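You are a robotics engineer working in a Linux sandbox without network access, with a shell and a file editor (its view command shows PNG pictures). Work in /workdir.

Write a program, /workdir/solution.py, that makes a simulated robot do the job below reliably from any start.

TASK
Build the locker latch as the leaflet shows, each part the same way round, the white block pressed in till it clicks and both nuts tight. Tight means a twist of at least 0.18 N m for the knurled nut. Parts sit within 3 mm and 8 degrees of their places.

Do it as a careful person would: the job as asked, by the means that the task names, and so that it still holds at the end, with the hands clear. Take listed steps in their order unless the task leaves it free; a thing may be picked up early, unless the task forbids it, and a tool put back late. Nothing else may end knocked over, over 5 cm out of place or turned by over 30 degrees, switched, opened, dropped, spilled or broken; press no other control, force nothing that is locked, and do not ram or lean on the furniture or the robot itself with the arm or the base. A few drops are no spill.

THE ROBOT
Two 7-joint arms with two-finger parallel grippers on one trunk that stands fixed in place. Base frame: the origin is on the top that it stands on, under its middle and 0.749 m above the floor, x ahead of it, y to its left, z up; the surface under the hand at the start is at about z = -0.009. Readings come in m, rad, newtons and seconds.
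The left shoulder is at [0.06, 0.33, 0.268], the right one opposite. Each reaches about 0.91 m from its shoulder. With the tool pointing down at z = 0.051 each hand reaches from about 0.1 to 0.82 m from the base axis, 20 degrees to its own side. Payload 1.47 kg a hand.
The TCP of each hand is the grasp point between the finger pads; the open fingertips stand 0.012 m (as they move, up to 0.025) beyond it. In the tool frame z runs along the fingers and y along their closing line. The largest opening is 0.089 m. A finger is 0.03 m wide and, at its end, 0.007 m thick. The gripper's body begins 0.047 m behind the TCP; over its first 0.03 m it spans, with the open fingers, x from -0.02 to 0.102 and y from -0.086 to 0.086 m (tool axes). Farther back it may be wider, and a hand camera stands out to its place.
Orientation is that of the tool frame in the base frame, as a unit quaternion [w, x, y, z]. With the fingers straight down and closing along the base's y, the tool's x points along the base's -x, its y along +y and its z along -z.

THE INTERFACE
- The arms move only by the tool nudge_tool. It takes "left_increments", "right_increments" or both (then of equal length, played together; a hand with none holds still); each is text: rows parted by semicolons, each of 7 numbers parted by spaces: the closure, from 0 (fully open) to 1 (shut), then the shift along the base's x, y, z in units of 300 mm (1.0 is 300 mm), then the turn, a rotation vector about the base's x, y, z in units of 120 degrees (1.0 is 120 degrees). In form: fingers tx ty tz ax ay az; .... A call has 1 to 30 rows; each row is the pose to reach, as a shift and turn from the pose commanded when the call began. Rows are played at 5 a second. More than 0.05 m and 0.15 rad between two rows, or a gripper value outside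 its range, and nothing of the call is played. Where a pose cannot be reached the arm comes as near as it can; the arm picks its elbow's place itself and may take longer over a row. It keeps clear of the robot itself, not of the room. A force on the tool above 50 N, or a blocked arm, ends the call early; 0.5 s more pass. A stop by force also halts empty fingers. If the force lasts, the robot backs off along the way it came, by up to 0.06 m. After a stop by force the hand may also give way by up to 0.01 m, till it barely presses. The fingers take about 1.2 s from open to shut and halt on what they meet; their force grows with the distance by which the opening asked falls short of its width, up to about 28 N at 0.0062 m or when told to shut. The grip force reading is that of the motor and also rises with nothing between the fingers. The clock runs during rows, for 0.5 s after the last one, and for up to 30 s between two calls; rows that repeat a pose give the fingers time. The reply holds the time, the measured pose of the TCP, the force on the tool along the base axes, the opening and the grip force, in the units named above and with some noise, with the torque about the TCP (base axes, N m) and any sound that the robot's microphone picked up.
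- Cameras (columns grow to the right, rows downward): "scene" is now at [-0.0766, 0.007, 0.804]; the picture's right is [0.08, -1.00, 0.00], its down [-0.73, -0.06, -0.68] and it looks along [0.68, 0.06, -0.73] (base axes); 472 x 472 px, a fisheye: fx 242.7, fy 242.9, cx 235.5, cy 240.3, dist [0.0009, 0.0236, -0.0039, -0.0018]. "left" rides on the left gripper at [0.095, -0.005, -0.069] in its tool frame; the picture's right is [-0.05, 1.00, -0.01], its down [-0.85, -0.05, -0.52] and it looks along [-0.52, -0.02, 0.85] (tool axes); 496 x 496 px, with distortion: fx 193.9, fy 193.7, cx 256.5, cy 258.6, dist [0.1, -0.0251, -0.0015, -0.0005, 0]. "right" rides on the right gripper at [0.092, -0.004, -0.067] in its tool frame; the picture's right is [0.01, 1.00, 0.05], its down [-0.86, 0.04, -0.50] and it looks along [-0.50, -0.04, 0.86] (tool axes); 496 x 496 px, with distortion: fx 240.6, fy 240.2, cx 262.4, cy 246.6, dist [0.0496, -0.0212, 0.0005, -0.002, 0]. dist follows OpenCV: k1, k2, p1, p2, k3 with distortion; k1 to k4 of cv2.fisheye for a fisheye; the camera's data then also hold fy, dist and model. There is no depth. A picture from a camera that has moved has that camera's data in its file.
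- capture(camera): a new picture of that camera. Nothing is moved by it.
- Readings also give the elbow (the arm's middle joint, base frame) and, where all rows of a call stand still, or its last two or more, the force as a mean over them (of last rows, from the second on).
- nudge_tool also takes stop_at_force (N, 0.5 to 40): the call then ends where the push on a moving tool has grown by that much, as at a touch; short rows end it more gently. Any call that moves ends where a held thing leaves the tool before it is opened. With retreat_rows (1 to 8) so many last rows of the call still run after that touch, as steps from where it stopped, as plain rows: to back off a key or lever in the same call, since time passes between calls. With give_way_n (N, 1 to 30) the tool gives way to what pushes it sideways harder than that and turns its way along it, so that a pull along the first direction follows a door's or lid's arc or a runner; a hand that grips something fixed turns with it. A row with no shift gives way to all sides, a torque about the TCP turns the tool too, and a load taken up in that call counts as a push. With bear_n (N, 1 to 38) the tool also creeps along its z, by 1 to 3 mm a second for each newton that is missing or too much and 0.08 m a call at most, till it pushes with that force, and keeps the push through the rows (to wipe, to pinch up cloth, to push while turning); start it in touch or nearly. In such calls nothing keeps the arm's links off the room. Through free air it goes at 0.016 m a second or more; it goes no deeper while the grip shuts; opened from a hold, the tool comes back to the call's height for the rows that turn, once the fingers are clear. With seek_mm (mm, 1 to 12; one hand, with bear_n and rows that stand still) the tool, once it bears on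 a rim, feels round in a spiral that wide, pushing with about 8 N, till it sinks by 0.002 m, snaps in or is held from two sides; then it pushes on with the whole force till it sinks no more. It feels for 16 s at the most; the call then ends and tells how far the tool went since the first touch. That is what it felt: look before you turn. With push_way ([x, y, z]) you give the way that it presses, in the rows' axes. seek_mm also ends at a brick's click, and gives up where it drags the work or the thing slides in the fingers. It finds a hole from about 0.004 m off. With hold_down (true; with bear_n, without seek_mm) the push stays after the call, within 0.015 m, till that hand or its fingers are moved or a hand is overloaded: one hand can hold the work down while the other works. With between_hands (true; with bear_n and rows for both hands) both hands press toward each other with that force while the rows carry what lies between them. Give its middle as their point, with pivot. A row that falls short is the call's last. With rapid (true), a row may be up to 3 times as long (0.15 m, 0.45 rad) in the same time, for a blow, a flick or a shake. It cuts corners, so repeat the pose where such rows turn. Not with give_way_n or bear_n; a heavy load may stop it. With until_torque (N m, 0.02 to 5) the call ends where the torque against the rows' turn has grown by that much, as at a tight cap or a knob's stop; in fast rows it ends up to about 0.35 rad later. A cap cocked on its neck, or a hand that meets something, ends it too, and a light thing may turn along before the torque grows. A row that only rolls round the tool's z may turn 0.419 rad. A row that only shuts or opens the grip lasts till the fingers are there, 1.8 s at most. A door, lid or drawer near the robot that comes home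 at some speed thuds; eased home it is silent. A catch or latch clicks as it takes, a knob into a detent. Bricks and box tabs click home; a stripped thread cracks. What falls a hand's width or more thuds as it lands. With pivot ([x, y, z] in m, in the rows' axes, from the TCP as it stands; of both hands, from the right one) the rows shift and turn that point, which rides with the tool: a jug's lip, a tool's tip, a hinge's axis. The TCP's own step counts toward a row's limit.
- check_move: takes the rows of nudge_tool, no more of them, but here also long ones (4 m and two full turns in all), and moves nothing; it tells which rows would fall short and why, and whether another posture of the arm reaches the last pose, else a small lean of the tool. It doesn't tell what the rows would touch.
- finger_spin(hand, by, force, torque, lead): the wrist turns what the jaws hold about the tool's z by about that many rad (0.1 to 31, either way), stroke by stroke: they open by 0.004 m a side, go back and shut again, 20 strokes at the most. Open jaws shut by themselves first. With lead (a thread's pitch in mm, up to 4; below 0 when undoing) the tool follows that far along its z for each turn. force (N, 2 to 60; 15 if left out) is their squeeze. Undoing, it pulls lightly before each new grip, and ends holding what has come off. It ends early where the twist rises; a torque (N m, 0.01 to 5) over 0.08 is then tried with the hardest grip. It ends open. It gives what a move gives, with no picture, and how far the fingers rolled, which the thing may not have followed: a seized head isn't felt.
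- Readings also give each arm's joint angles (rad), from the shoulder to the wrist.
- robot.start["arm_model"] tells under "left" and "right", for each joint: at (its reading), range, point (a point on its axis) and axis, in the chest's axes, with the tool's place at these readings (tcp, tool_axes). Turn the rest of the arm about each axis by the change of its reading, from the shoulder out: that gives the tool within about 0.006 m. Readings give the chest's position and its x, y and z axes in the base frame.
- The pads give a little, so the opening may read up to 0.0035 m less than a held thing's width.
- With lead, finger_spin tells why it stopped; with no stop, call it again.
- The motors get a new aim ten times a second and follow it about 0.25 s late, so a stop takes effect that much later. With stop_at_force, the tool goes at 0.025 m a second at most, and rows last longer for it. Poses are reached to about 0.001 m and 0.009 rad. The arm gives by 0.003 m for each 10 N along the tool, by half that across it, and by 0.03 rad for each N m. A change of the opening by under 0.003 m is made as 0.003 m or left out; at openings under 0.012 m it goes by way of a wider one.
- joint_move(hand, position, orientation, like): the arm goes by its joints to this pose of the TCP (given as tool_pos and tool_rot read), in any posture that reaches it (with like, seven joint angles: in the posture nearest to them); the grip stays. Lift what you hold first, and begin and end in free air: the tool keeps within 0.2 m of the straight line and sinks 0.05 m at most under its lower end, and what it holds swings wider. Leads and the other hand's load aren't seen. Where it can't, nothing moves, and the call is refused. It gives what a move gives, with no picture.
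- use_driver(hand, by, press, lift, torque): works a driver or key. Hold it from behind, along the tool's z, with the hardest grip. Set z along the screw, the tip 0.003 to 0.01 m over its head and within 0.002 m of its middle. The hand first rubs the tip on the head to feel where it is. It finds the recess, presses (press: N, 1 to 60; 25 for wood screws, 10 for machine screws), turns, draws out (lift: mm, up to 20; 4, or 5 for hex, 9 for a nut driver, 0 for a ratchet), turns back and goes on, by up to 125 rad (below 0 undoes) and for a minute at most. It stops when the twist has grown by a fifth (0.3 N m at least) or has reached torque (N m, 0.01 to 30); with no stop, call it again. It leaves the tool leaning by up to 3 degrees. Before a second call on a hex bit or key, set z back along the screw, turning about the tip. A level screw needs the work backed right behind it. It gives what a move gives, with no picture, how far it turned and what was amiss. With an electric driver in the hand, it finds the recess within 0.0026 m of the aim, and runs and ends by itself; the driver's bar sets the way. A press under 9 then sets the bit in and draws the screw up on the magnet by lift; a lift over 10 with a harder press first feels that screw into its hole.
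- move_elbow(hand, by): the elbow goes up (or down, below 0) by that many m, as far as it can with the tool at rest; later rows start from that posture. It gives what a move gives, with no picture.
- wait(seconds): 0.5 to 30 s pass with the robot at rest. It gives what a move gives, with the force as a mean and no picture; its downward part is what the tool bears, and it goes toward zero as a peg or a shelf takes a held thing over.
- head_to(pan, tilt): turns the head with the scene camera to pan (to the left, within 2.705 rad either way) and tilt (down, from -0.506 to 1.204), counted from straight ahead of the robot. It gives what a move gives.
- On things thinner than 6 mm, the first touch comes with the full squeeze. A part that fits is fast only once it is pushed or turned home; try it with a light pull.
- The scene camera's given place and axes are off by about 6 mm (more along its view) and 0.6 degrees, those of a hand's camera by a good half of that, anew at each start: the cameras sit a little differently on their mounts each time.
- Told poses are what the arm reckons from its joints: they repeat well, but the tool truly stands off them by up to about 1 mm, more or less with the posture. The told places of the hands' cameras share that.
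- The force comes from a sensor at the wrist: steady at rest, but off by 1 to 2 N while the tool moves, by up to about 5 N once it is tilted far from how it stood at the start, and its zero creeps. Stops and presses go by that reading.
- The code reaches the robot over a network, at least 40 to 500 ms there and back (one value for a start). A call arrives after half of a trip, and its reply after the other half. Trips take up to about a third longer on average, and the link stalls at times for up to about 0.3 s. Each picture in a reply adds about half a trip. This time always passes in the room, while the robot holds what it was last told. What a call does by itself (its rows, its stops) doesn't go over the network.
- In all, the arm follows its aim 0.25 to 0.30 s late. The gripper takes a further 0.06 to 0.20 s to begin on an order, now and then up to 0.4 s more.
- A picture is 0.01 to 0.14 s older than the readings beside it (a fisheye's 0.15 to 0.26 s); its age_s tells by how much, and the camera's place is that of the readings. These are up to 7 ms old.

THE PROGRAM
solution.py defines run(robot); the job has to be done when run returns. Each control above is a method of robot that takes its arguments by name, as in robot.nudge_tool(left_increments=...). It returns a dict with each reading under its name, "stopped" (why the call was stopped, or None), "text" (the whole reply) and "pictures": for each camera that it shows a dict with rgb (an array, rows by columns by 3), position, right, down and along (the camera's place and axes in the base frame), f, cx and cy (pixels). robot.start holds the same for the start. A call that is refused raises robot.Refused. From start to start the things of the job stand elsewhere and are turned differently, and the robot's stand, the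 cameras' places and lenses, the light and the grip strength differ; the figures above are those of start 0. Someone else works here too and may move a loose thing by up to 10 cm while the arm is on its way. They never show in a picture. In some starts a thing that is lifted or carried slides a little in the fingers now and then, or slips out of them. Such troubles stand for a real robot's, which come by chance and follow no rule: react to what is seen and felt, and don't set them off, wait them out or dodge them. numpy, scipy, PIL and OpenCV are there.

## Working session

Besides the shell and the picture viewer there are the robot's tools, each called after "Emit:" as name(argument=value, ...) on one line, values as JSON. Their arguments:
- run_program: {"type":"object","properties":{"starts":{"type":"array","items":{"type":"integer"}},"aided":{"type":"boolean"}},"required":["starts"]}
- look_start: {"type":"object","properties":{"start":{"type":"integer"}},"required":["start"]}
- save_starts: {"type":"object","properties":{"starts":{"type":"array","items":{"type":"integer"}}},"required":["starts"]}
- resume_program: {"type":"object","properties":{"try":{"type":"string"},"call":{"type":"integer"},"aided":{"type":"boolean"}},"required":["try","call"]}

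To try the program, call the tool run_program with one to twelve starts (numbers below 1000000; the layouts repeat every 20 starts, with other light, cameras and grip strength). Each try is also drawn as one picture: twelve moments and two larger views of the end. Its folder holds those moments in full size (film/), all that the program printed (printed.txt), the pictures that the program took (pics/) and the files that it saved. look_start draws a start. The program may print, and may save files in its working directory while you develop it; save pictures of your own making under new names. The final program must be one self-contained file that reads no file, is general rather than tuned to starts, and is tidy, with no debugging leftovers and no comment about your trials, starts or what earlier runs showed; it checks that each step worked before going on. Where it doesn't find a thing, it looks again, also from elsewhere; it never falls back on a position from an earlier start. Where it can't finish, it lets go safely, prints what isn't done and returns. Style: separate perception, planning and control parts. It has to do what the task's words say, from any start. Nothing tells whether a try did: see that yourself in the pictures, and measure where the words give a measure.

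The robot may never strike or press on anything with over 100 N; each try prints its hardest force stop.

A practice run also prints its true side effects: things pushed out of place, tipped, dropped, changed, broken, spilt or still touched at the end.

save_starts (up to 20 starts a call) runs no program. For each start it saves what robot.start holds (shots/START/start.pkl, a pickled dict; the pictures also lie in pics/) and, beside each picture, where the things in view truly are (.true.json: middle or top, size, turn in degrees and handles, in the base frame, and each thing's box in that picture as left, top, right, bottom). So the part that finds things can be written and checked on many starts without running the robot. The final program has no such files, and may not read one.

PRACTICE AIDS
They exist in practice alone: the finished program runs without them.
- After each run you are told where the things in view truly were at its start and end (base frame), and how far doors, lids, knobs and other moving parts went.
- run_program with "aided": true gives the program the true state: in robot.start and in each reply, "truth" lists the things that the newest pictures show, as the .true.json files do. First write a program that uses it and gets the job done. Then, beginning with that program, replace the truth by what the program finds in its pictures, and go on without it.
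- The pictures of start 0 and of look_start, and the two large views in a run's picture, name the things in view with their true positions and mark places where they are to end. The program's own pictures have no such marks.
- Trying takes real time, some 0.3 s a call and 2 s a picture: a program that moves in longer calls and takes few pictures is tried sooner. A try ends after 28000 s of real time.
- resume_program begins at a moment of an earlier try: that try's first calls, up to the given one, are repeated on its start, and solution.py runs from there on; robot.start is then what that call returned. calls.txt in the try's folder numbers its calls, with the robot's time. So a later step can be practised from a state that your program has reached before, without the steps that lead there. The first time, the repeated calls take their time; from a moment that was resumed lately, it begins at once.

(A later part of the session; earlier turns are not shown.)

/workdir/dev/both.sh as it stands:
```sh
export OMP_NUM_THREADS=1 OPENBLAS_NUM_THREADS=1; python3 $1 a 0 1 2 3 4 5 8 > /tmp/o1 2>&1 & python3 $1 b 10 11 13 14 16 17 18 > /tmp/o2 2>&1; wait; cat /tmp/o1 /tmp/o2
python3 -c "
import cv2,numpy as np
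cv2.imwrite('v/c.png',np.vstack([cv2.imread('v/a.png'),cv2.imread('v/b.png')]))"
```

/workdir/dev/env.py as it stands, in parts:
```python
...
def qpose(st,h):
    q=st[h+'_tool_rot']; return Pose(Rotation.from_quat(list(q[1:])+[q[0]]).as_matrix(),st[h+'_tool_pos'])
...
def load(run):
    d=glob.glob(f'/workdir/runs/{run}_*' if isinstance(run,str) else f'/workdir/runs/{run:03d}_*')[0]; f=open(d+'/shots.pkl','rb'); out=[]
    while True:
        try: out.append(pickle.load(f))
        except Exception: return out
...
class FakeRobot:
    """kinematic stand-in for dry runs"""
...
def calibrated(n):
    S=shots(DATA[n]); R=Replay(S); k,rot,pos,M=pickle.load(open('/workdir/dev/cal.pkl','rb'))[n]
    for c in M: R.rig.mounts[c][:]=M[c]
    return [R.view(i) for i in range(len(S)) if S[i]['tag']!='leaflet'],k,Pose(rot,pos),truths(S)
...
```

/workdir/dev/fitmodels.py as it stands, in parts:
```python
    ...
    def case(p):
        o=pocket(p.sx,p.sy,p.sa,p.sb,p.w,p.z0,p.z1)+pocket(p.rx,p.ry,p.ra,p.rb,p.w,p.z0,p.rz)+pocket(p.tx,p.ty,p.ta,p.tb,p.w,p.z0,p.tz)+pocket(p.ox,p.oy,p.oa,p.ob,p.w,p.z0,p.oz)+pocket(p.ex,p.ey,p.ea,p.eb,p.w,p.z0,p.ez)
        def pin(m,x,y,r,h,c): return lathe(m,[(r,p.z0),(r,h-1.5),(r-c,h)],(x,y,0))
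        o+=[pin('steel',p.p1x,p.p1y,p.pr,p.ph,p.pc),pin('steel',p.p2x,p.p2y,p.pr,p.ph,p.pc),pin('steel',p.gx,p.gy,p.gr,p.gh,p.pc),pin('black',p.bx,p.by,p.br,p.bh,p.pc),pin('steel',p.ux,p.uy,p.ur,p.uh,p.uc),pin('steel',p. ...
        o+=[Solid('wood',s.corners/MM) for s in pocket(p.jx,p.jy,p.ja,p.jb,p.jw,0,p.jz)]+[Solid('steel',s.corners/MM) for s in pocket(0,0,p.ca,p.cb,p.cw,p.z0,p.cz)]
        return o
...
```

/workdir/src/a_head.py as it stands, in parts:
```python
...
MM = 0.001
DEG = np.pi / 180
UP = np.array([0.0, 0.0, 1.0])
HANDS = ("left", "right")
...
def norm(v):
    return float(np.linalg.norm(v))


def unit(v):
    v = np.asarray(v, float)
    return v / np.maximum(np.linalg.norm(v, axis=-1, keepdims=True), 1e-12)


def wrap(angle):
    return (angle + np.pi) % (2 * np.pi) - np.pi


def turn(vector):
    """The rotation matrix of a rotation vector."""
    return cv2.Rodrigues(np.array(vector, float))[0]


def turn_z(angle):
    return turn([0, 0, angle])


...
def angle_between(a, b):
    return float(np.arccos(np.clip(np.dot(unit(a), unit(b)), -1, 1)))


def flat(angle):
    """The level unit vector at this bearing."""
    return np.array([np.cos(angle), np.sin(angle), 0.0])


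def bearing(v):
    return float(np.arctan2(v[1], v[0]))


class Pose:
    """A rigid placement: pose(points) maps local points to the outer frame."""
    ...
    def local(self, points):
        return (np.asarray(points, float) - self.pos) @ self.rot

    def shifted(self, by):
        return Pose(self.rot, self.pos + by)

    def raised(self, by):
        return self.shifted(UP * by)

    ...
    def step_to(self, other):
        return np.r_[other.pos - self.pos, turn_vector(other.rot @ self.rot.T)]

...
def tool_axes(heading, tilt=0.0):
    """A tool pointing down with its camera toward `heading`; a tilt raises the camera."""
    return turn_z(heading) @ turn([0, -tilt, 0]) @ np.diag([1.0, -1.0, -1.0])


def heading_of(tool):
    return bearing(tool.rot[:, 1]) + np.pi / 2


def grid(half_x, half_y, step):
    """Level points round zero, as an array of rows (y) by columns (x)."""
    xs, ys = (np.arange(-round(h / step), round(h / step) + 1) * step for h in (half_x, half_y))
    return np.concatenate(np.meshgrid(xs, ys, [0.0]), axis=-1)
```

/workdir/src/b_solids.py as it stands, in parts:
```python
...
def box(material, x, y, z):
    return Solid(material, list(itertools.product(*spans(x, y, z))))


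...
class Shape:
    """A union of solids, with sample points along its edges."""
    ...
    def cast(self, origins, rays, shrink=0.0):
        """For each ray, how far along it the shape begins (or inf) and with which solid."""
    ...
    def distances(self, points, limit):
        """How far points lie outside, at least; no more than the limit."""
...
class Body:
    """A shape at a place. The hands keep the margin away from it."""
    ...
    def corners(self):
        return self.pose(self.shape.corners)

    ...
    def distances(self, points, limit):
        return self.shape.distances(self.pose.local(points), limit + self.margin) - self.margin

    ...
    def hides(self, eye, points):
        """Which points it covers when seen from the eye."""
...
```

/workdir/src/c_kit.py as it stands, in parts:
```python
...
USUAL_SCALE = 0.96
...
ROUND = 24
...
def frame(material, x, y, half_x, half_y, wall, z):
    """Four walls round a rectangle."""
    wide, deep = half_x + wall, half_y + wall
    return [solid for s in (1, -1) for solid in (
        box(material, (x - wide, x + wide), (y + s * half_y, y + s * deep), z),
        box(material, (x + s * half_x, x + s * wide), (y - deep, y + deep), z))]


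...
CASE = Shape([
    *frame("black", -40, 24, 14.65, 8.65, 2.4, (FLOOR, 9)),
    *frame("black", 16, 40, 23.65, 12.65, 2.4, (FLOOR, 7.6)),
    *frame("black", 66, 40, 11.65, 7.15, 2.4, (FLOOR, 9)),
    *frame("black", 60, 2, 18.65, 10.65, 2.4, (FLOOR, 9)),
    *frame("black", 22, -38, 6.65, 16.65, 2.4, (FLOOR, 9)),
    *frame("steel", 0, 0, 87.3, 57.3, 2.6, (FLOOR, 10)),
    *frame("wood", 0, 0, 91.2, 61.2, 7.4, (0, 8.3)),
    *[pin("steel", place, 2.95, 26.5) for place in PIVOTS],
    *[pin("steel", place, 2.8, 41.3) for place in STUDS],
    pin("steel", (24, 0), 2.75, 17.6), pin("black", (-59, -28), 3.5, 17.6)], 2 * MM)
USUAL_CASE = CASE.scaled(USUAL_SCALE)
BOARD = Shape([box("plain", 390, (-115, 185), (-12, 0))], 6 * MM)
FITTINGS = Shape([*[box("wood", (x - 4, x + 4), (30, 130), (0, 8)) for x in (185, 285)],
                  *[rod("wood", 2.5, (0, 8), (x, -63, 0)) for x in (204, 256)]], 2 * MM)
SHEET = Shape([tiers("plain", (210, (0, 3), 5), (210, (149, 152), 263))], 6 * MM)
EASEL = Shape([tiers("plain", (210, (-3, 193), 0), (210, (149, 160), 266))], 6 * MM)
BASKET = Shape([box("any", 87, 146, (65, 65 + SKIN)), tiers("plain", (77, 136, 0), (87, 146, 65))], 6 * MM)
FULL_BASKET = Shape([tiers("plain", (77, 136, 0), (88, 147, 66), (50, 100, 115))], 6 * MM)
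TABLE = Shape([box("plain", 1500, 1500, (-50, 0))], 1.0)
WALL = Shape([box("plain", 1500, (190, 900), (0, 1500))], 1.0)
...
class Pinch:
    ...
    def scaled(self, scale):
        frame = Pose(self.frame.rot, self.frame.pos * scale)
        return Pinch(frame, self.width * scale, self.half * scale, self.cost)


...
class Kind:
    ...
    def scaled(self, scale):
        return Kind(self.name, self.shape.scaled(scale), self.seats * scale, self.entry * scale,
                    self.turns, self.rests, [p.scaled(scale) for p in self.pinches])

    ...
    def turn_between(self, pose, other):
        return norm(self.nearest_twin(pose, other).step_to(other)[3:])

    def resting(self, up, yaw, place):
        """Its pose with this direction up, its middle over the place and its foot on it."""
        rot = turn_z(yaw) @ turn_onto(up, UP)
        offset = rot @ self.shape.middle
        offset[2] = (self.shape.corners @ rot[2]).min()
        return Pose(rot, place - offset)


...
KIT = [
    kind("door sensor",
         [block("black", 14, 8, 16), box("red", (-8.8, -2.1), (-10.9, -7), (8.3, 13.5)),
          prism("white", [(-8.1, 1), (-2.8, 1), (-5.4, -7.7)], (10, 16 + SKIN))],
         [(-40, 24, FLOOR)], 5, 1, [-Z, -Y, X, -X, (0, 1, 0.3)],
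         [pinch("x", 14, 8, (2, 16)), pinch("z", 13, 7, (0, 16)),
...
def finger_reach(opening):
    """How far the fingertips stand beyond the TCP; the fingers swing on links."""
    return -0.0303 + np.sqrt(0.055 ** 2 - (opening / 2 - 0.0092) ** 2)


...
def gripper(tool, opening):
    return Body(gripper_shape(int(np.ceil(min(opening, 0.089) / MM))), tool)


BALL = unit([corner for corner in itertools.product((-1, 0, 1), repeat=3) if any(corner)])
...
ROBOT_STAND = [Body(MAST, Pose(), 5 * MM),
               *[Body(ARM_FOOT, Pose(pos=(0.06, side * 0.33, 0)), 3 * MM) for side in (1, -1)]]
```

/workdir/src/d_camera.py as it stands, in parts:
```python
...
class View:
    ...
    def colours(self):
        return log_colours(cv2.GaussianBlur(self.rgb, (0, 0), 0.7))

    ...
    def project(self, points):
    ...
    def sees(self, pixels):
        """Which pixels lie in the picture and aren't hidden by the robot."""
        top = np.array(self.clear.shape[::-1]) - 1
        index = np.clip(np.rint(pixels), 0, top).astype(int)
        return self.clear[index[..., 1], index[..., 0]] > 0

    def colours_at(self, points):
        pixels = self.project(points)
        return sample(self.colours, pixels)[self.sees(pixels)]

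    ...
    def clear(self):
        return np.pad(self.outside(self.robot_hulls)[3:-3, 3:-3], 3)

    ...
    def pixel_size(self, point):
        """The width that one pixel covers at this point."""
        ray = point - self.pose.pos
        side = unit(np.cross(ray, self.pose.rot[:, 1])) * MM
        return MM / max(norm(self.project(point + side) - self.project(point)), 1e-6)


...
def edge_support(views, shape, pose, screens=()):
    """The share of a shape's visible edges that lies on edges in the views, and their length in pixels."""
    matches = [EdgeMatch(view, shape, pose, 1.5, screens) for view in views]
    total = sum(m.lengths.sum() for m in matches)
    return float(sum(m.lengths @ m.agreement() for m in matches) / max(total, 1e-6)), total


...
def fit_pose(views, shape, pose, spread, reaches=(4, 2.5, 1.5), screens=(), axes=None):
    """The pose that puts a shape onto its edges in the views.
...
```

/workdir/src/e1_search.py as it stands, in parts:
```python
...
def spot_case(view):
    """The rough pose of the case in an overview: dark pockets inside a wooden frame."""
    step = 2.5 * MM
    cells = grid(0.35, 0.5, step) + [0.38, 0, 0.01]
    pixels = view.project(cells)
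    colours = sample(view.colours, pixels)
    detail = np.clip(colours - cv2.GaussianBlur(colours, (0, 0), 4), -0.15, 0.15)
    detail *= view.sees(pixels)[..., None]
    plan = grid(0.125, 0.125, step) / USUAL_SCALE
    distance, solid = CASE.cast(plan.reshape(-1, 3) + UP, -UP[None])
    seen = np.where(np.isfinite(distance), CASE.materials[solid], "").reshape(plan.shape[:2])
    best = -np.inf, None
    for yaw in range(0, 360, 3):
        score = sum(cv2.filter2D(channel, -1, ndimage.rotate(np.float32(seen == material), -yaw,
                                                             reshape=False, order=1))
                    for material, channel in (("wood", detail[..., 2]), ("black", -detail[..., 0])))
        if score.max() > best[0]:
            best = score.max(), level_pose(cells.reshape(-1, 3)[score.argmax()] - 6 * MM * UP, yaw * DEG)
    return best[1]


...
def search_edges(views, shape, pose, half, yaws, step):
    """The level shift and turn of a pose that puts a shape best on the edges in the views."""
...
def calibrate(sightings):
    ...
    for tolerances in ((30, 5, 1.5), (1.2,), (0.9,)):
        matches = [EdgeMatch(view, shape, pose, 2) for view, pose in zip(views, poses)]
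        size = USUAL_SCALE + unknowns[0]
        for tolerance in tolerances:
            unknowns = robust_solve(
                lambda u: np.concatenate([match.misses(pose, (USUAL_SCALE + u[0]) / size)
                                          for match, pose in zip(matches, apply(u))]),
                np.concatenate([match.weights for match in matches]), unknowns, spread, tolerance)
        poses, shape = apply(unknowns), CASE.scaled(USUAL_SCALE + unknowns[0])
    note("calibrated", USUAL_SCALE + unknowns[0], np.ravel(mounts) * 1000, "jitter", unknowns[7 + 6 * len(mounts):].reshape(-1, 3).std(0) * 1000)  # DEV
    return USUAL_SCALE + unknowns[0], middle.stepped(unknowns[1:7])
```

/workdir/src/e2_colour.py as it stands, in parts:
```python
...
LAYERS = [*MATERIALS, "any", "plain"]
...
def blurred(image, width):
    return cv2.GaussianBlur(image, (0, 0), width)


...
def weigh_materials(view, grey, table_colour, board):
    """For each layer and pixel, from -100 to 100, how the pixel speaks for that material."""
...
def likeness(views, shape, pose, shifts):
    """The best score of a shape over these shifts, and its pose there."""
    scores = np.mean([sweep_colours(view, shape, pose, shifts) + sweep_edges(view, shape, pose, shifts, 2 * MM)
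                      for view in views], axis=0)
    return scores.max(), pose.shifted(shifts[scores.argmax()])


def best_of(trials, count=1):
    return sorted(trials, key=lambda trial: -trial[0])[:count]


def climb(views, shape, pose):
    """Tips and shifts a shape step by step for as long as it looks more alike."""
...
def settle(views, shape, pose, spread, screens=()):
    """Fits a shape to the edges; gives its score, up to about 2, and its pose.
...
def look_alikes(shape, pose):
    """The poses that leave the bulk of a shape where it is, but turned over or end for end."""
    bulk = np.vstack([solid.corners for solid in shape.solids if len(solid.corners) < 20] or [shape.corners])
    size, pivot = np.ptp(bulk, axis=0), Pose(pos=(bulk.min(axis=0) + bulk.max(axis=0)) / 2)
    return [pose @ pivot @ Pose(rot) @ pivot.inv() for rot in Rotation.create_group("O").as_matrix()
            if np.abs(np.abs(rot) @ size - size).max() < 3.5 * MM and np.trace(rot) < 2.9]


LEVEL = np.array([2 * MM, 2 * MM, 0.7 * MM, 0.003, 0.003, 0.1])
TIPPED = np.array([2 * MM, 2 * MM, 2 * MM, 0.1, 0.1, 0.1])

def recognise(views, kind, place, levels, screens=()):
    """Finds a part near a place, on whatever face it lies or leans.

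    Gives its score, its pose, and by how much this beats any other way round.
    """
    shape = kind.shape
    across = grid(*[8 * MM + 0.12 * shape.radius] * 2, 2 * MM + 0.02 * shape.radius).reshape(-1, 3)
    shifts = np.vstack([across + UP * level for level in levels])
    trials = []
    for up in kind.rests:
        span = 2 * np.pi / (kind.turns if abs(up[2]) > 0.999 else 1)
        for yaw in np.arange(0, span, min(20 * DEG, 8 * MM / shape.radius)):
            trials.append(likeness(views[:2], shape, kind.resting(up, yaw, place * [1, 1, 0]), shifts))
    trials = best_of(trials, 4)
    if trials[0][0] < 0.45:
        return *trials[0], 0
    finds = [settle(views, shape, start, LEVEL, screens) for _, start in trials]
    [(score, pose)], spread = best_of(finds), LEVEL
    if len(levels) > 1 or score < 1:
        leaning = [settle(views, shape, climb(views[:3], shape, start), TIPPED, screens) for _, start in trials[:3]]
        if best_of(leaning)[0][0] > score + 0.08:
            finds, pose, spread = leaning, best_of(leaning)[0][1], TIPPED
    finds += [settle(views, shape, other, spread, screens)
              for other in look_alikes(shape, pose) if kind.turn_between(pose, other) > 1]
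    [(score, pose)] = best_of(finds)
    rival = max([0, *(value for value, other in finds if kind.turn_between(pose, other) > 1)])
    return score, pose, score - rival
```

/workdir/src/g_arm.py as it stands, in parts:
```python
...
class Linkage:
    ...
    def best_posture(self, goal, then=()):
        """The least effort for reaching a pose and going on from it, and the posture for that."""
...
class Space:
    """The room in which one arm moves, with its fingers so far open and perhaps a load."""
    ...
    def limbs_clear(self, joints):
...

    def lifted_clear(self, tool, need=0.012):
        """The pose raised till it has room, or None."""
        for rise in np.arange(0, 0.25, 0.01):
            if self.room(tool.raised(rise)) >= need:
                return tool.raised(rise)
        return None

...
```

```bash
cd /workdir && python3 - <<'E'
p='src/c_kit.py'; s=open(p).read()
s=s.replace('''    *frame("wood", 0, 0, 91.2, 61.2, 7.4, (0, 8.3)),
''','')
s=s.replace('''USUAL_CASE = CASE.scaled(USUAL_SCALE)
''','''JIG = frame("wood", 0, 0, 91.2, 61.2, 7.4, (0, 8.3))
CASE_IN_JIG = Shape(CASE.solids + JIG, 2 * MM)
USUAL_CASE = CASE_IN_JIG.scaled(USUAL_SCALE)
''').replace('FITTINGS = Shape([*[box(','FITTINGS = Shape([*JIG, *[box(')
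s=s.replace('''    def resting(self''','''    def unrolled(self, pose):
        """The same pose, but a round part is rolled so that its y axis is level."""
        up = pose.rot[2]
        tipped = self.turns == ROUND and abs(up[2]) < 0.999
        return pose @ Pose(turn_z(bearing(up))) if tipped else pose

    def resting(self''')
open(p,'w').write(s)
p='src/e1_search.py'; s=open(p).read()
s=s.replace("= CASE.cast","= CASE_IN_JIG.cast").replace(", CASE.materials",", CASE_IN_JIG.materials").replace(", CASE.scaled",", CASE_IN_JIG.scaled")
open(p,'w').write(s)
p='src/e2_colour.py'; s=open(p).read()
i=s.index("def recognise")
s=s[:i]+'''def rough_poses(views, kind, place, levels):
    """The best few ways for a part to lie on one of the levels near a place, with their scores."""
    radius = kind.shape.radius
    across = grid(*[8 * MM + 0.12 * radius] * 2, 2 * MM + 0.02 * radius).reshape(-1, 3)
    shifts = np.vstack([across + UP * level for level in levels])
    trials = []
    for up in kind.rests:
        span = 2 * np.pi / (kind.turns if abs(up[2]) > 0.999 else 1)
        for yaw in np.arange(0, span, min(20 * DEG, 8 * MM / radius)):
            trials.append(likeness(views, kind.shape, kind.resting(up, yaw, place * [1, 1, 0]), shifts))
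    return best_of(trials, 4)


def recognise(views, kind, place, levels, neighbours):
    """Finds a part near a place, on whatever face it lies or leans.

    Gives its score, its pose, and by how much this beats any other way round.
    """
    shape = kind.shape

    def judged(start, spread):
        score, pose = settle(views, shape, start, spread, [b for b in neighbours if b.shape is not TABLE])
        gap = min(Body(shape, pose).gap(body, 6 * MM) for body in neighbours)
        return score - 0.05 * max(abs(gap) / MM - 1.5, 0), kind.unrolled(pose)

    trials = rough_poses(views[:2], kind, place, levels)
    if trials[0][0] < 0.45:
        return *trials[0], 0
    finds, spread = [judged(start, LEVEL) for _, start in trials], LEVEL
    [(score, pose)] = best_of(finds)
    if len(levels) > 1 or score < 1:
        leaning = [judged(climb(views[:3], shape, start), TIPPED) for _, start in trials[:3]]
        if best_of(leaning)[0][0] > score + 0.08:
            finds, pose, spread = leaning, best_of(leaning)[0][1], TIPPED
    finds += [judged(other, spread) for other in look_alikes(shape, pose) if kind.turn_between(pose, other) > 1]
    [(score, pose)] = best_of(finds)
    rival = max([0, *(value for value, other in finds if kind.turn_between(pose, other) > 1)])
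    return score, pose, score - rival
'''
open(p,'w').write(s)
E
cat > src/f_scene.py <<'E'


# =============================================================================
# Perception: what is known of the bench
# =============================================================================

SURE = 0.85
LIKELY = 0.5


def under(body, points, margin):
    """Which points lie within a body's outline as seen from above."""
    sides = ConvexHull(body.corners[:, :2]).equations
    return (points[..., :2] @ sides[:, :2].T + sides[:, 2]).max(axis=-1) < margin


def tops(bodies, points):
    """The height of the highest of these bodies at each point."""
    above = points * [1, 1, 0] + UP
    return 1 - np.min([body.shape.cast(body.pose.local(above), -body.pose.rot[2:])[0] for body in bodies], axis=0)


def plainness(kind):
    """Sorts the parts that are easiest to tell first: the cover, then those with strong colours."""
    main = kind.shape.materials[0]
    return main != "glass", main == "steel", -MATERIALS[main][1][0], len(kind.shape.materials)


def likely_places(kind, cells, layers):
    """The places of a plan that have the most of a part's materials."""
    width = kind.shape.radius / (3 * MM) / 3
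    heat = sum(np.sqrt(np.maximum(blurred(layer, width) - 1.2 * blurred(layer, 3 * width), 0) + 0.003)
               * {"steel": 0.3, "chrome": 0, "slot": 0, "hole": 2}.get(name, 1)
               for name, layer in zip(MATERIALS, layers) if name in kind.shape.materials)
    peaks = (heat == ndimage.maximum_filter(heat, int(6 * width))) & (heat > np.median(heat) + 0.06)
    return cells[peaks][np.argsort(-heat[peaks])][:5 if kind.turns < ROUND else 16]


@dataclass(eq=False)
class Part:
    """One part of the kit. Its pose is None while it is held or lost; its seat, while it is loose."""
    kind: Kind
    pose: Pose = None
    seat: int = None

    @property
    def body(self):
        return Body(self.kind.shape, self.pose)


class Scene:
    """The board with the case, the things round it and the parts."""

    def __init__(self, case_pose):
        self.kinds, self.parts, self.colours, self.basket, self.strays = [], [], {}, None, []
        self.set_board(USUAL_SCALE, case_pose)
        self.case = Body(USUAL_CASE, case_pose, 0.01)
        self.leaflet = Body(EASEL, self.table.pose @ Pose(pos=(0, 0.2, 0)), 0.03)

    def set_board(self, scale, pose):
        self.board, self.fittings = (Body(shape.scaled(scale), pose) for shape in (BOARD, FITTINGS))
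        self.table = Body(TABLE, pose.raised(-self.board.shape.size[2]))

    def furniture(self):
        """The tall things that stand about."""
        wall = Body(WALL, self.leaflet.pose, 0.02)
        return [body for body in (self.leaflet, wall, self.basket, *ROBOT_STAND) if body]

    def low_things(self):
        return [self.table, self.board, self.fittings, self.case, *(part.body for part in self.parts if part.pose)]

    def obstacles(self):
        return self.low_things() + self.furniture() + self.strays

    def near(self, place, reach):
        return [body for body in self.low_things()
                if body is self.table or body.distances(place[None], 2 * reach)[0] < reach]

    def loose(self, kind=None):
        return [part for part in self.parts if part.seat is None and kind in (None, part.kind)]

    def lost(self, kind=None):
        return [part for part in self.loose(kind) if not part.pose]

    def seat_pose(self, kind, seat):
        return self.case.pose @ Pose(pos=kind.seats[seat])

    def measure(self, views, scale, case_pose):
        """Takes over the calibration, and finds the board and the colours of the bench."""
        self.case = Body(CASE.scaled(scale), case_pose)
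        self.set_board(scale, fit_pose(views, BOARD.scaled(scale), case_pose, [2 * MM, 2 * MM, 0, 0, 0, 0.01]))
        self.kinds = [kind.scaled(scale) for kind in KIT]
        self.parts = [Part(kind) for kind in self.kinds for _ in kind.seats]
        patches = (self.board.pose(grid(0.35, 0.13, 5 * MM) + [0, 0.033, 0]),
                   self.table.pose(grid(0.2, 0.04, 5 * MM) - [0, 0.16, 0]))
        for camera in {view.camera for view in views}:
            own = [view for view in views if view.camera == camera]
            self.colours[camera] = [np.median(np.vstack([view.colours_at(patch) for view in own]), axis=0)
                                    for patch in patches]

    def read(self, view):
        """Adds to a view what its colours tell, once those of the bench are known."""
        if view.camera in self.colours:
            view.materials = weigh_materials(view, *self.colours[view.camera], self.board)
        return view

    def find_leaflet(self, views, half, step, margin):
        pose = search_edges(views, SHEET, self.leaflet.pose, half, np.linspace(-2.4, 2.4, 9) * half[1], step)
        self.leaflet = Body(EASEL, fit_pose(views, SHEET, pose, [step, step, 0, 0, 0, 0.02]), margin)
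        note("leaflet", self.leaflet.pose.pos * 1000, pose.yaw / DEG, edge_support(views, SHEET, self.leaflet.pose)[0])  # DEV

    def find_basket(self, views):
        """Looks for a basket beyond either end of the board."""
        trials = []
        for end, scale in itertools.product((-1, 1), (0.93, 0.98, 1.03, 1.08)):
            shape, pose = BASKET.scaled(scale), self.table.pose @ Pose(pos=(end * 0.51, 0.05, 0))
            facing = [view for view in views if view.sees(view.project(pose(shape.points))).mean() > 0.25]
            if facing:
                pose = likeness(facing, shape, pose, grid(0.05, 0.12, 6 * MM).reshape(-1, 3) @ pose.rot.T)[1]
                pose = search_edges(facing, shape, pose, (0.03, 0.02), np.arange(-6, 7, 2) * DEG, 3 * MM)
                trials.append((*settle(facing, shape, pose, [3 * MM, 3 * MM, 2 * MM, 0, 0, 0.02]), scale))
        for score, pose, scale in best_of(trials):
            note("basket", pose.pos * 1000, pose.yaw / DEG, scale, score)  # DEV
            self.basket = Body(FULL_BASKET.scaled(scale), pose, 4 * MM) if score > 0.3 else None

    def open_views(self, views, place, radius, count):
        """The views that show a place best, from different sides."""
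        points = place + radius * BALL * [1, 1, 0.3]
        worth = {}
        for view in views:
            shown = view.sees(view.project(points))
            for body in self.furniture() if shown.mean() > 0.6 else ():
                shown &= ~body.hides(view.pose.pos, points)
            if shown.mean() > 0.6:
                worth[view] = shown.mean() ** 2 * unit(view.pose.pos - place)[2] ** 0.5 / view.pixel_size(place)
        chosen = []
        while worth and len(chosen) < count:
            chosen.append(max(worth, key=worth.get))
            del worth[chosen[-1]]
            for view in worth:
                worth[view] *= min(0.6 + angle_between(view.pose.pos - place, chosen[-1].pose.pos - place), 1)
        return chosen

    def material_map(self, views):
        """A plan of the bench: its cells, and for each layer how much of it they show."""
        cells = self.board.pose(grid(0.54, 0.3, 3 * MM) - [0, 0.04, 0])
        points = cells.reshape(-1, 3)
        points[:, 2] = tops([self.table, self.board], points) + 13 * MM
        total, count = np.zeros((len(LAYERS), len(points)), np.float32), np.zeros(len(points), np.float32)
        for view in views:
            pixels = view.project(points)
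            column, row = np.clip(pixels + 0.5, 0, min(view.clear.shape) - 1).astype(int).T
            shown = view.sees(pixels)
            for body in self.furniture():
                shown[shown] = ~body.hides(view.pose.pos, points[shown])
            weight = shown * (0.3 / np.linalg.norm(points - view.pose.pos, axis=1)) ** 3
            total += np.maximum(view.materials[:, row, column], 0) * np.float32(weight / 100)
            count += weight
        return cells, (total / (count + 0.05)).reshape(-1, *cells.shape[:2])

    def find_parts(self, views):
        """Looks in these views for all parts whose place isn't known."""
        cells, layers = self.material_map(views)
        finds = []
        for kind in sorted(filter(self.lost, self.kinds), key=plainness):
            taken = [self.case, *(part.body for part in self.parts if part.pose)]
            vacant = np.all([~under(body, cells, 6 * MM) for body in taken], axis=0)
            for place in likely_places(kind, cells, layers * np.where(vacant, 1, 0.1)):
                score, pose, _ = self.recognise_at(views, kind, place)
                note("   ", kind.name, place * 1000, score, _) if score > 0.45 else None  # DEV
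                finds.append((score, kind, pose))
                self.adopt(finds[-1:], SURE)
                if not self.lost(kind):
                    break
        self.adopt(finds, LIKELY)

    def adopt(self, finds, least):
        """Gives lost parts the best of these finds, where no other part lies."""
        for score, kind, pose in best_of(finds, len(finds)):
            if score > least and self.lost(kind):
                if all(Body(kind.shape, pose).gap(part.body, MM) > -2 * MM for part in self.parts if part.pose):
                    self.lost(kind)[0].pose = pose

    def recognise_at(self, views, kind, place, count=4):
        """The score, the pose and the lead over other poses of a part of this kind near a place."""
        radius = kind.shape.radius
        neighbours = self.near(np.r_[place[:2], self.board.pose.pos[2] + 0.01], radius + 0.03)
        heights = tops(neighbours, place + grid(0.8 * radius, 0.8 * radius, 3 * MM).reshape(-1, 3))
        levels = np.unique(np.quantile(heights, [0.02, 0.3, 0.6, 0.85, 0.97], method="nearest").round(4))
        place = np.r_[place[:2], np.median(heights) + 8 * MM]
        views = self.open_views(views, place, radius, count)
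        return recognise(views, kind, place, levels, neighbours) if views else (0, None, 0)

    def refit(self, views, kind, pose, spread, reach=0.0):
        """The score and pose of a part that should be within a level reach of this pose."""
        if reach:
            pose = likeness(views, kind.shape, pose, grid(reach, reach, MM).reshape(-1, 3))[1]
        screens = [body for body in self.near(pose.pos, 0.06) if body is not self.table]
        return settle(views, kind.shape, pose, spread, screens)

    def sight_case(self, view, held):
        """The case's pose as this view tells it, or None if it isn't where it was."""
        screens = [body for body in (*(part.body for part in self.parts if part.pose), held)
                   if "glass" not in body.shape.materials]
        pose = fit_pose([view], self.case.shape, self.case.pose, [MM, MM, 0.5 * MM, 0.003, 0.003, 0.01],
                        (5, 3, 2, 1.5), screens)
        share, length = edge_support([view], self.case.shape, pose, screens)
        note("   case", self.case.pose.step_to(pose) * 1000, share, length)  # DEV
        return pose if share > 0.25 else None
E
cat > src/h_grips.py <<'E'


# =============================================================================
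# Planning: where to look from
# =============================================================================

EYE = np.array([0.093, 0.0, -0.068])


def eye_pose(place, distance, heading, tilt, lean, aside=0.0):
    """The tool pose whose camera sees a place from this far off, leaning toward its heading."""
    rot = tool_axes(heading, tilt)
    way = unit(UP + flat(heading) * np.tan(lean) + rot[:, 1] * np.tan(aside))
    return Pose(rot, place + way * distance - rot @ EYE)


def viewpoint(space, furniture, place, distance, lean, wish, insistence):
    """The cost, heading and tilt of the easiest clear view of a place, with a heading near the wish."""
    options = [(insistence * abs(swing) + cost, wish + swing, tilt * DEG)
               for swing in np.arange(-180, 180, 20) * DEG
               for cost, tilt in ((0, 8), (0.2, 25), (0.4, -10), (0.6, 42))]
    best, points = (np.inf, wish, 0), place + 0.02 * BALL * [1, 1, 0]
    for cost, heading, tilt in sorted(options):
        if cost > best[0]:
            break
        wanted = eye_pose(place, distance, heading, tilt, lean)
        tool = space.lifted_clear(wanted)
        if tool:
            cost += 15 * (tool.pos[2] - wanted.pos[2])
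            cost += 4 * np.any([body.hides(tool(EYE), points) for body in furniture], axis=0).mean()
            if cost < best[0]:
                best = min(best, (cost + space.effort(tool), heading, tilt))
    return best


# =============================================================================
# Planning: grips
# =============================================================================

HOVER = 0.03
PICK_PLAY = 0.011
RELEASE_PLAY = 0.005
FINGER_ROOM = 1.3 * MM


@dataclass(eq=False)
class Transfer:
    """Taking a part at one pose and putting it at another. `hold` is the tool in the part's frame."""
    cost: float
    hand: str
    width: float
    hold: Pose
    pick: Pose
    place: Pose


def way_out(tool):
    """The direction in which open fingers leave a part: between upward and back along them."""
    across = tool.rot[:, 1]
    return unit(unit(UP - across * across[2]) - tool.rot[:, 2])


def backed_off(tool, by=HOVER):
    return tool.shifted(way_out(tool) * by)


def holds_along(kind, pinch, rot, ups):
    """The holds on a pinch with these tool axes, firmest first, each with its cost.

    With each of the `ups` pointing up, the hand stays above the part's foot.
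    """
    spots = grid(1, 1, 0.125).reshape(-1, 3)[:, [0, 2, 1]] * [pinch.half[0], 0, pinch.half[1]]
    spots = spots @ pinch.frame.rot.T @ rot
    first, last = spots[:, 2].min(), spots[:, 2].max()
    depths = np.arange(min(last + MM, first + 0.026), first + min(last - first, 4 * MM) / 1.5, -1.2 * MM)
    aside, depth = (values.reshape(-1, 1) for values in np.meshgrid(np.arange(-9, 10) * 1.5 * MM, depths))
    share = ((np.abs(spots[:, 0] - aside) < 13 * MM) & (spots[:, 2] < depth - 0.5 * MM)).mean(axis=1)
    tools = pinch.frame.pos + np.c_[aside, 0 * aside, depth - finger_reach(pinch.width)] @ rot.T
    usable = share > 0.15
    hand = gripper(Pose(rot), pinch.width + PICK_PLAY).corners
    for up in ups:
        usable &= tools @ up + (hand @ up).min() > (kind.shape.corners @ up).min() + FINGER_ROOM
    costs = 2.5 * (1 - np.sqrt(share)) + 20 * np.abs(aside[:, 0])
    return [(costs[i], Pose(rot, tools[i])) for i in np.argsort(costs) if usable[i]]


def hold_families(kind, pose, up, square):
    """Yields the ways to set the fingers on a part so that it can be put down with `up` upward.

    Each is a least cost, the pinch's width, its holds, and the twins of the pose that it is for.
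    A square hold comes straight down on the part as it is put down.
    """
    alike = {}
    for twin in kind.twins(pose):
        alike.setdefault(tuple(np.rint(twin.rot[2] * 8)), []).append(twin)
    for twins, pinch, sign, angle in itertools.product(alike.values(), kind.pinches, (1, -1), range(0, 360, 5)):
        rot = pinch.frame.rot @ turn([0, angle * DEG, 0]) @ np.diag([sign, sign, 1])
        ups = np.array([twins[0].rot[2], up])
        tilts, rolls = np.arccos(np.clip(-ups @ rot[:, 2], -1, 1)), np.abs(ups @ rot[:, 1])
        if tilts.max() < 68 * DEG and rolls.max() < 0.75 and not (square and tilts[1] > DEG):
            holds = holds_along(kind, pinch, rot, ups)
            base = pinch.cost + 0.5 * tilts @ tilts + 2 * rolls.sum()
            if holds:
                yield base + holds[0][0], pinch.width, [(base + cost, hold) for cost, hold in holds], twins


class Planner:
    """Chooses the hand, the grip and the place for moving a part."""

    def __init__(self, scene, part, spaces, tools, busy):
        self.scene, self.kind, self.pose = scene, part.kind, part.pose
        self.spaces, self.tools, self.busy = spaces, tools, busy
        self.obstacles = [body for body in scene.obstacles() if body.pose is not part.pose]

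    def to_seat(self, seat):
        return self.transfer(UP, True, lambda hold: self.kind.twins(self.scene.seat_pose(self.kind, seat)))

    def to_free_spot(self):
        """A transfer to open ground that leaves the part upright, or as near to it as can be."""
        now, spots = self.pose.rot[2], self.free_spots()
        for up in sorted(self.kind.rests, key=lambda rest: -rest[2]):
            for spot, short in itertools.product(spots, (0, 0.15)):
                nearly = unit(up + short * now)
                transfer = self.transfer(nearly, False, lambda hold: [
                    self.kind.resting(nearly, yaw, spot) for yaw in np.arange(0, 360, 30) * DEG])
                if transfer:
                    return transfer
        return None

    def free_spots(self, count=3):
        """Places on the board with the most room round them, best where both hands reach."""
        board = self.scene.board
        spots = board.pose(grid(*board.shape.size[:2] / 2 - 0.035, 0.01).reshape(-1, 3)
                           + board.shape.middle * [1, 1, 0])
        things = [body for body in self.obstacles if body not in (board, self.scene.table)]
        room = np.min([body.distances(spots + UP * height, 0.075) for body in things
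                       for height in (5 * MM, 10 * MM)], axis=0)
        worth = np.where(under(self.scene.case, spots, 0) | (room < self.kind.shape.radius + 0.01), -1, room)
        for space in self.spaces.values():
            reach = np.linalg.norm((spots - space.linkage.shoulder)[:, :2], axis=1)
            worth -= 0.25 * np.maximum(np.abs(reach - 0.45) - 0.13, 0)
        chosen = []
        while len(chosen) < count and worth.max() > -0.5:
            chosen.append(spots[worth.argmax()])
            worth[np.linalg.norm(spots - chosen[-1], axis=1) < 0.1] = -1
        return chosen

    def has_room(self, tool, opening):
        if tool.rot[2, 2] > -0.3:
            return False
        space = Space(None, self.obstacles, opening)
        return all(space.room(backed_off(tool, by), 0.005) > FINGER_ROOM for by in (0, HOVER, HOVER / 2))

    def fits(self, hold, width):
        """Whether the fingers miss the rest of the part, even if they are set a little off."""
        body = Body(self.kind.shape, Pose())
        return all(gripper(hold @ Pose(pos=(off, 0, MM)), width + 0.3 * MM).gap(body, MM) > 0 for off in (-MM, MM))

    def easiest(self, hand, hold, poses, heading):
        """The least effort for a hand to come down on the part at one of these poses, and that pose."""
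        best = np.inf, None
        swings = [(0.1 * abs(wrap(heading_of(pose @ hold) - heading)), pose) for pose in poses]
        for cost, pose in sorted(swings, key=lambda pair: pair[0]):
            if cost < best[0]:
                tool = pose @ hold
                best = min(best, (cost + self.spaces[hand].effort(backed_off(tool), [tool]), pose),
                           key=lambda pair: pair[0])
        return best

    def transfer(self, up, square, places_for):
        """The best transfer that ends with the part's direction `up` upward, or None."""
        best = Transfer(12, *[None] * 5)
        families = sorted(hold_families(self.kind, self.pose, up, square), key=lambda family: family[0])
        for least, width, holds, twins in families[:80]:
            if least + 0.3 > best.cost:
                break
            for cost, hold, picks, places in self.clear_hold(width, holds, twins, places_for):
                for hand, tool in self.tools.items():
                    first, pick = self.easiest(hand, hold, picks, heading_of(tool))
                    if cost + first < best.cost:
                        second, place = self.easiest(hand, hold, places, heading_of(pick @ hold))
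                        total = cost + first + second + 0.4 * (hand != self.busy)
                        if total < best.cost:
                            best = Transfer(total, hand, width, hold, pick, place)
        return best if best.hand else None

    def clear_hold(self, width, holds, twins, places_for):
        """Yields the firmest of the holds that has room at both ends, with the poses where it has."""
        roomy = Space(None, self.obstacles, width)
        twins = [twin for twin in twins if roomy.room(backed_off(twin @ holds[0][1]), MM) > -0.008]
        for cost, hold in holds if twins else ():
            if self.fits(hold, width):
                picks = [twin for twin in twins if self.has_room(twin @ hold, width + PICK_PLAY)]
                places = picks and [place for place in places_for(hold)
                                    if self.has_room(place @ hold, width + RELEASE_PLAY)]
                if places:
                    yield cost, hold, picks, places
                    return
E
python3 - <<'E'
p='/workdir/src/g_arm.py'; s=open(p).read()
s=s.replace('''    def lifted_clear(self''','''    def effort(self, tool, then=()):
        """The effort of reaching a pose and going on from it; infinite if the arm has no room."""
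        effort, posture = self.linkage.best_posture(tool, then)
        return effort if posture is not None and self.limbs_clear(posture) else np.inf

    def lifted_clear(self''')
open(p,'w').write(s)
E
cat > dev/t_plan.py <<'E'
exec(open('/workdir/dev/env.py').read())
cv2.setNumThreads(1)
def note(*a): pass
def tl(t): return '%d/%d/%d'%(heading_of(t)/DEG,np.arcsin(t.rot[2,0])/DEG,np.arcsin(t.rot[2,1])/DEG)
for n in map(int,sys.argv[2:]):
    f=f'/workdir/dev/sc{n}.pkl'
    if not os.path.exists(f):
        V,k,C,T=calibrated(n)
        sc=Scene(C); sc.find_leaflet(V[:1],(.2,.06),6*MM,.03); sc.measure(V,k,C); sc.find_leaflet(V[1:],(.02,.02),4*MM,.006)
        for v in V: sc.read(v)
        sc.find_basket(V); sc.find_parts(V[1:]); pickle.dump(sc,open(f,'wb'))
    sc=pickle.load(open(f,'rb')); R=FakeRobot(n); busy=None; tools={h:qpose(R.st,h) for h in HANDS}; out=[]
    for q in sc.kinds:
        for seat in range(len(q.seats)):
            part=sc.loose(q)[0]; line=''
            for step in range(3 if part.pose else 0):
                t=time.time(); P=Planner(sc,part,{h:Space(R.L[h],sc.obstacles(),.05) for h in HANDS},tools,busy)
                m=P.to_seat(seat); direct=m is not None; m=m or P.to_free_spot()
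                if not m: line+=' NONE %.0fs'%(time.time()-t); break
                busy=m.hand; tools[busy]=m.place@m.hold
                line+=' [%s %s c%.1f w%.0f %s>%s tip%s %.0fs]'%('seat' if direct else 'FREE',m.hand[0],m.cost,m.width*1000,tl(m.pick@m.hold),tl(m.place@m.hold),(m.hold([0,0,finger_reach(m.width)])*1000).round(),time.time()-t)
                if direct: break
                up=max(q.rests,key=lambda r:r@m.place.rot[2]); part.pose=q.resting(up,m.place.yaw,np.r_[m.place(q.shape.middle)[:2],sc.board.pose.pos[2]])
            if n==0 or not part.pose or 'FREE' in line or 'NONE' in line or m.cost>2 or time.time()-t>6: print(n,q.name,line,flush=True)
            part.pose,part.seat=sc.seat_pose(q,seat),seat
E
timeout 560 bash dev/both.sh dev/t_plan.py || cat /tmp/o1 /tmp/o2
```

```text
0 door sensor  [seat l c1.7 w27 -7/0/0>-13/0/0 tip[ 0. -8.  7.] 1s]
0 relay circuit  [seat l c1.4 w19 264/0/0>166/0/0 tip[-2. -0. 10.] 1s]
0 terminal block  [FREE l c2.7 w21 184/55/0>180/-35/0 tip[ 0. -7.  9.] 1s] [seat l c0.7 w21 180/0/0>166/0/0 tip[ 0. -0.  7.] 3s]
0 door ejector  [seat r c1.8 w11 0/0/0>166/0/0 tip[ 0. -2.  7.] 0s]
0 solenoid  [seat l c1.6 w19 81/0/0>256/0/0 tip[0. 0. 7.] 1s]
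0 brass bush  [seat l c1.3 w11 254/0/0>256/0/0 tip[0. 0. 4.] 3s]
0 brass bush  [seat r c0.6 w11 122/0/0>151/0/0 tip[0. 0. 4.] 1s]
0 latch pawl  [seat l c1.4 w17 -4/0/0>76/0/0 tip[22.  0.  4.] 0s]
0 latch claw  [FREE l c1.7 w23 -48/-30/0>270/-29/0 tip[-12.   0.   9.] 1s] [seat r c1.5 w23 270/0/0>76/0/0 tip[-23.   0.   1.] 0s]
0 spacer  [seat l c0.9 w13 268/0/0>-88/0/0 tip[0. 0. 7.] 20s]
0 spacer  [seat l c0.5 w13 257/0/0>256/0/0 tip[0. 0. 7.] 19s]
0 latch cover  [seat l c0.8 w13 259/0/0>256/0/0 tip[2. 0. 6.] 0s]
0 knurled nut  [seat l c0.2 w25 255/0/0>256/0/0 tip[0. 0. 1.] 0s]
0 knurled nut  [seat l c0.3 w25 254/0/0>256/0/0 tip[0. 0. 3.] 0s]
1 terminal block  [FREE l c3.1 w21 -86/54/0>270/-35/0 tip[ 0. -7.  9.] 1s] [seat l c0.8 w21 270/0/0>-7/0/0 tip[ 0. -0.  7.] 2s]
1 door ejector  NONE 22s
1 latch pawl  [seat l c2.4 w17 167/0/0>82/0/0 tip[22.  0.  4.] 2s]
1 spacer  [seat l c0.6 w13 -30/0/0>-37/0/0 tip[0. 0. 7.] 16s]
1 spacer  [seat l c0.5 w13 -31/0/0>-37/0/0 tip[0. 0. 7.] 16s]
2 terminal block  [FREE r c2.6 w21 64/-15/0>0/66/0 tip[ 0. -2. 14.] 0s] [seat r c0.7 w21 0/0/0>-6/0/0 tip[ 0. -0.  7.] 2s]
2 spacer  [FREE r c2.6 w13 -48/-39/0>0/49/0 tip[ 3.  0. 12.] 2s] [seat r c0.5 w13 0/0/0>-6/0/0 tip[0. 0. 7.] 20s]
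2 spacer  [seat r c0.6 w13 -60/0/0>-66/0/0 tip[0. 0. 7.] 17s]
3 terminal block  [FREE l c2.5 w21 -50/-25/0>-60/65/0 tip[ 0.  2. 14.] 1s] [seat l c0.8 w13 29/0/0>82/0/0 tip[0. 0. 8.] 3s]
3 spacer  [seat r c2.2 w13 74/0/0>67/0/0 tip[8. 0. 7.] 13s]
3 spacer  [seat l c0.9 w13 59/0/0>52/0/0 tip[0. 0. 7.] 20s]
4 terminal block  [FREE l c3.2 w21 194/-24/0>210/65/0 tip[ 0. -1. 15.] 0s] [seat l c0.8 w21 209/0/0>186/0/0 tip[ 0. -0.  7.] 2s]
4 spacer  [seat r c2.1 w13 92/0/0>96/0/0 tip[0. 0. 7.] 23s]
4 spacer  [seat r c0.5 w13 88/0/0>96/0/0 tip[0. 0. 7.] 20s]
5 terminal block  [FREE l c3.2 w21 110/-25/0>60/65/0 tip[ 0.  1. 15.] 0s] [seat l c0.8 w21 59/0/0>-13/0/0 tip[ 0. -0.  7.] 2s]
5 spacer  [seat l c0.5 w13 254/0/0>256/0/0 tip[0. 0. 7.] 19s]
5 knurled nut  [seat r c2.2 w24 -7/46/0>-13/0/0 tip[-1.  0.  1.] 2s]
8 terminal block  [FREE r c3.0 w21 -56/59/0>-59/-30/0 tip[0. 8. 8.] 1s] [seat r c0.8 w21 -59/0/0>12/0/0 tip[ 0. -0.  7.] 2s]
8 spacer  [seat r c0.9 w13 106/0/0>102/0/0 tip[0. 0. 7.] 21s]
8 spacer  [seat l c1.0 w13 13/0/0>12/0/0 tip[3. 0. 7.] 12s]
10 terminal block  [FREE l c2.6 w21 268/60/0>240/-30/0 tip[0. 8. 8.] 0s] [seat l c0.8 w21 240/0/0>-32/0/0 tip[ 0. -0.  7.] 2s]
10 latch claw  NONE 9s
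10 spacer  [seat l c1.1 w13 60/0/0>72/0/0 tip[-10.   0.   7.] 8s]
10 spacer  [seat r c1.2 w13 134/0/0>132/0/0 tip[0. 0. 7.] 12s]
11 terminal block  [FREE r c2.6 w21 5/-29/0>59/59/0 tip[ 0. -3. 13.] 1s] [seat r c0.8 w13 149/0/0>94/0/0 tip[0. 0. 8.] 3s]
11 door ejector  [FREE r c0.7 w12 44/9/0>30/9/0 tip[0. 4. 4.] 1s] [seat r c0.9 w12 30/0/0>4/0/0 tip[0. 3. 7.] 1s]
11 brass bush  [seat l c2.8 w12 150/0/-1>169/0/0 tip[0. 0. 4.] 2s]
11 brass bush  [FREE r c3.4 w18 174/44/0>180/-35/0 tip[8. 0. 9.] 7s] [FREE r c2.7 w18 105/55/0>90/-23/0 tip[-2.  0.  3.] 1s] [FREE l c2.5 w12 270/66/0>270/-26/0 tip[8. 0. 6.] 1s]
11 spacer  [seat l c0.5 w14 76/0/0>79/0/0 tip[0. 0. 7.] 19s]
11 spacer  [seat l c0.9 w14 269/0/0>-85/0/0 tip[5. 0. 7.] 21s]
13 terminal block  [FREE l c2.5 w21 236/54/0>240/-35/0 tip[0. 7. 9.] 0s] [seat l c0.9 w13 -30/0/0>256/0/0 tip[0. 0. 8.] 3s]
13 latch pawl  [seat l c2.3 w17 219/0/0>76/0/0 tip[23.  0.  4.] 0s]
13 spacer  [seat l c0.7 w14 60/0/0>61/0/0 tip[0. 0. 7.] 12s]
14 relay circuit  [FREE r c2.9 w15 62/40/13>59/60/0 tip[ 9.  0. 16.] 1s] [seat r c0.7 w15 59/0/0>-81/0/0 tip[-2.  0.  8.] 0s]
14 terminal block  [FREE r c2.6 w21 -67/-24/0>0/65/0 tip[ 0.  1. 15.] 1s] [seat r c0.7 w21 0/0/0>8/0/0 tip[ 0. -0.  7.] 2s]
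14 door ejector  NONE 10s
14 spacer  [seat l c0.5 w13 -88/0/0>-81/0/0 tip[0. 0. 7.] 16s]
14 spacer  [seat r c0.9 w13 105/0/0>98/0/0 tip[0. 0. 7.] 11s]
14 knurled nut  [FREE l c0.7 w24 239/19/0>239/20/0 tip[10.  0.  6.] 7s] [seat l c0.3 w24 239/0/0>233/0/0 tip[0. 0. 1.] 0s]
16 terminal block  [FREE r c2.9 w20 -53/-15/0>89/66/0 tip[ 0.  2. 13.] 0s] [seat r c0.8 w20 89/0/0>0/0/0 tip[ 0. -0.  7.] 2s]
16 solenoid 
16 brass bush  [seat l c2.6 w11 14/0/0>0/0/0 tip[-5.  0.  4.] 0s]
16 spacer  [seat l c1.2 w13 29/0/0>30/0/0 tip[0. 0. 7.] 8s]
16 spacer  [seat l c0.5 w13 15/0/0>15/0/0 tip[0. 0. 7.] 18s]
17 door sensor  [seat l c2.2 w26 177/0/0>-13/0/0 tip[ 0. -0.  7.] 1s]
17 terminal block  NONE 36s
17 spacer  [seat l c0.5 w13 -31/0/0>-28/0/0 tip[0. 0. 7.] 13s]
18 terminal block  [FREE l c2.4 w21 118/-19/0>89/61/0 tip[ 0.  0. 13.] 1s] [seat l c0.8 w21 89/0/0>174/0/0 tip[ 0. -0.  7.] 3s]
18 door ejector  [FREE r c1.3 w11 112/10/0>119/9/0 tip[0. 7. 4.] 2s] [seat r c1.0 w11 119/0/0>-5/0/0 tip[0. 1. 7.] 1s]
18 brass bush  [FREE r c0.3 w11 74/9/0>59/10/0 tip[-1.  0.  5.] 11s] [seat r c0.1 w11 59/0/0>54/0/0 tip[0. 0. 4.] 0s]
18 brass bush  [FREE r c0.3 w11 74/9/0>59/10/0 tip[-1.  0.  5.] 11s] [seat r c0.1 w11 59/0/0>69/0/0 tip[0. 0. 4.] 0s]
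18 spacer  [seat r c0.7 w13 3/0/0>9/0/0 tip[-5.  0.  7.] 8s]
18 spacer  [seat r c0.5 w13 16/0/0>9/0/0 tip[0. 0. 7.] 28s]
```

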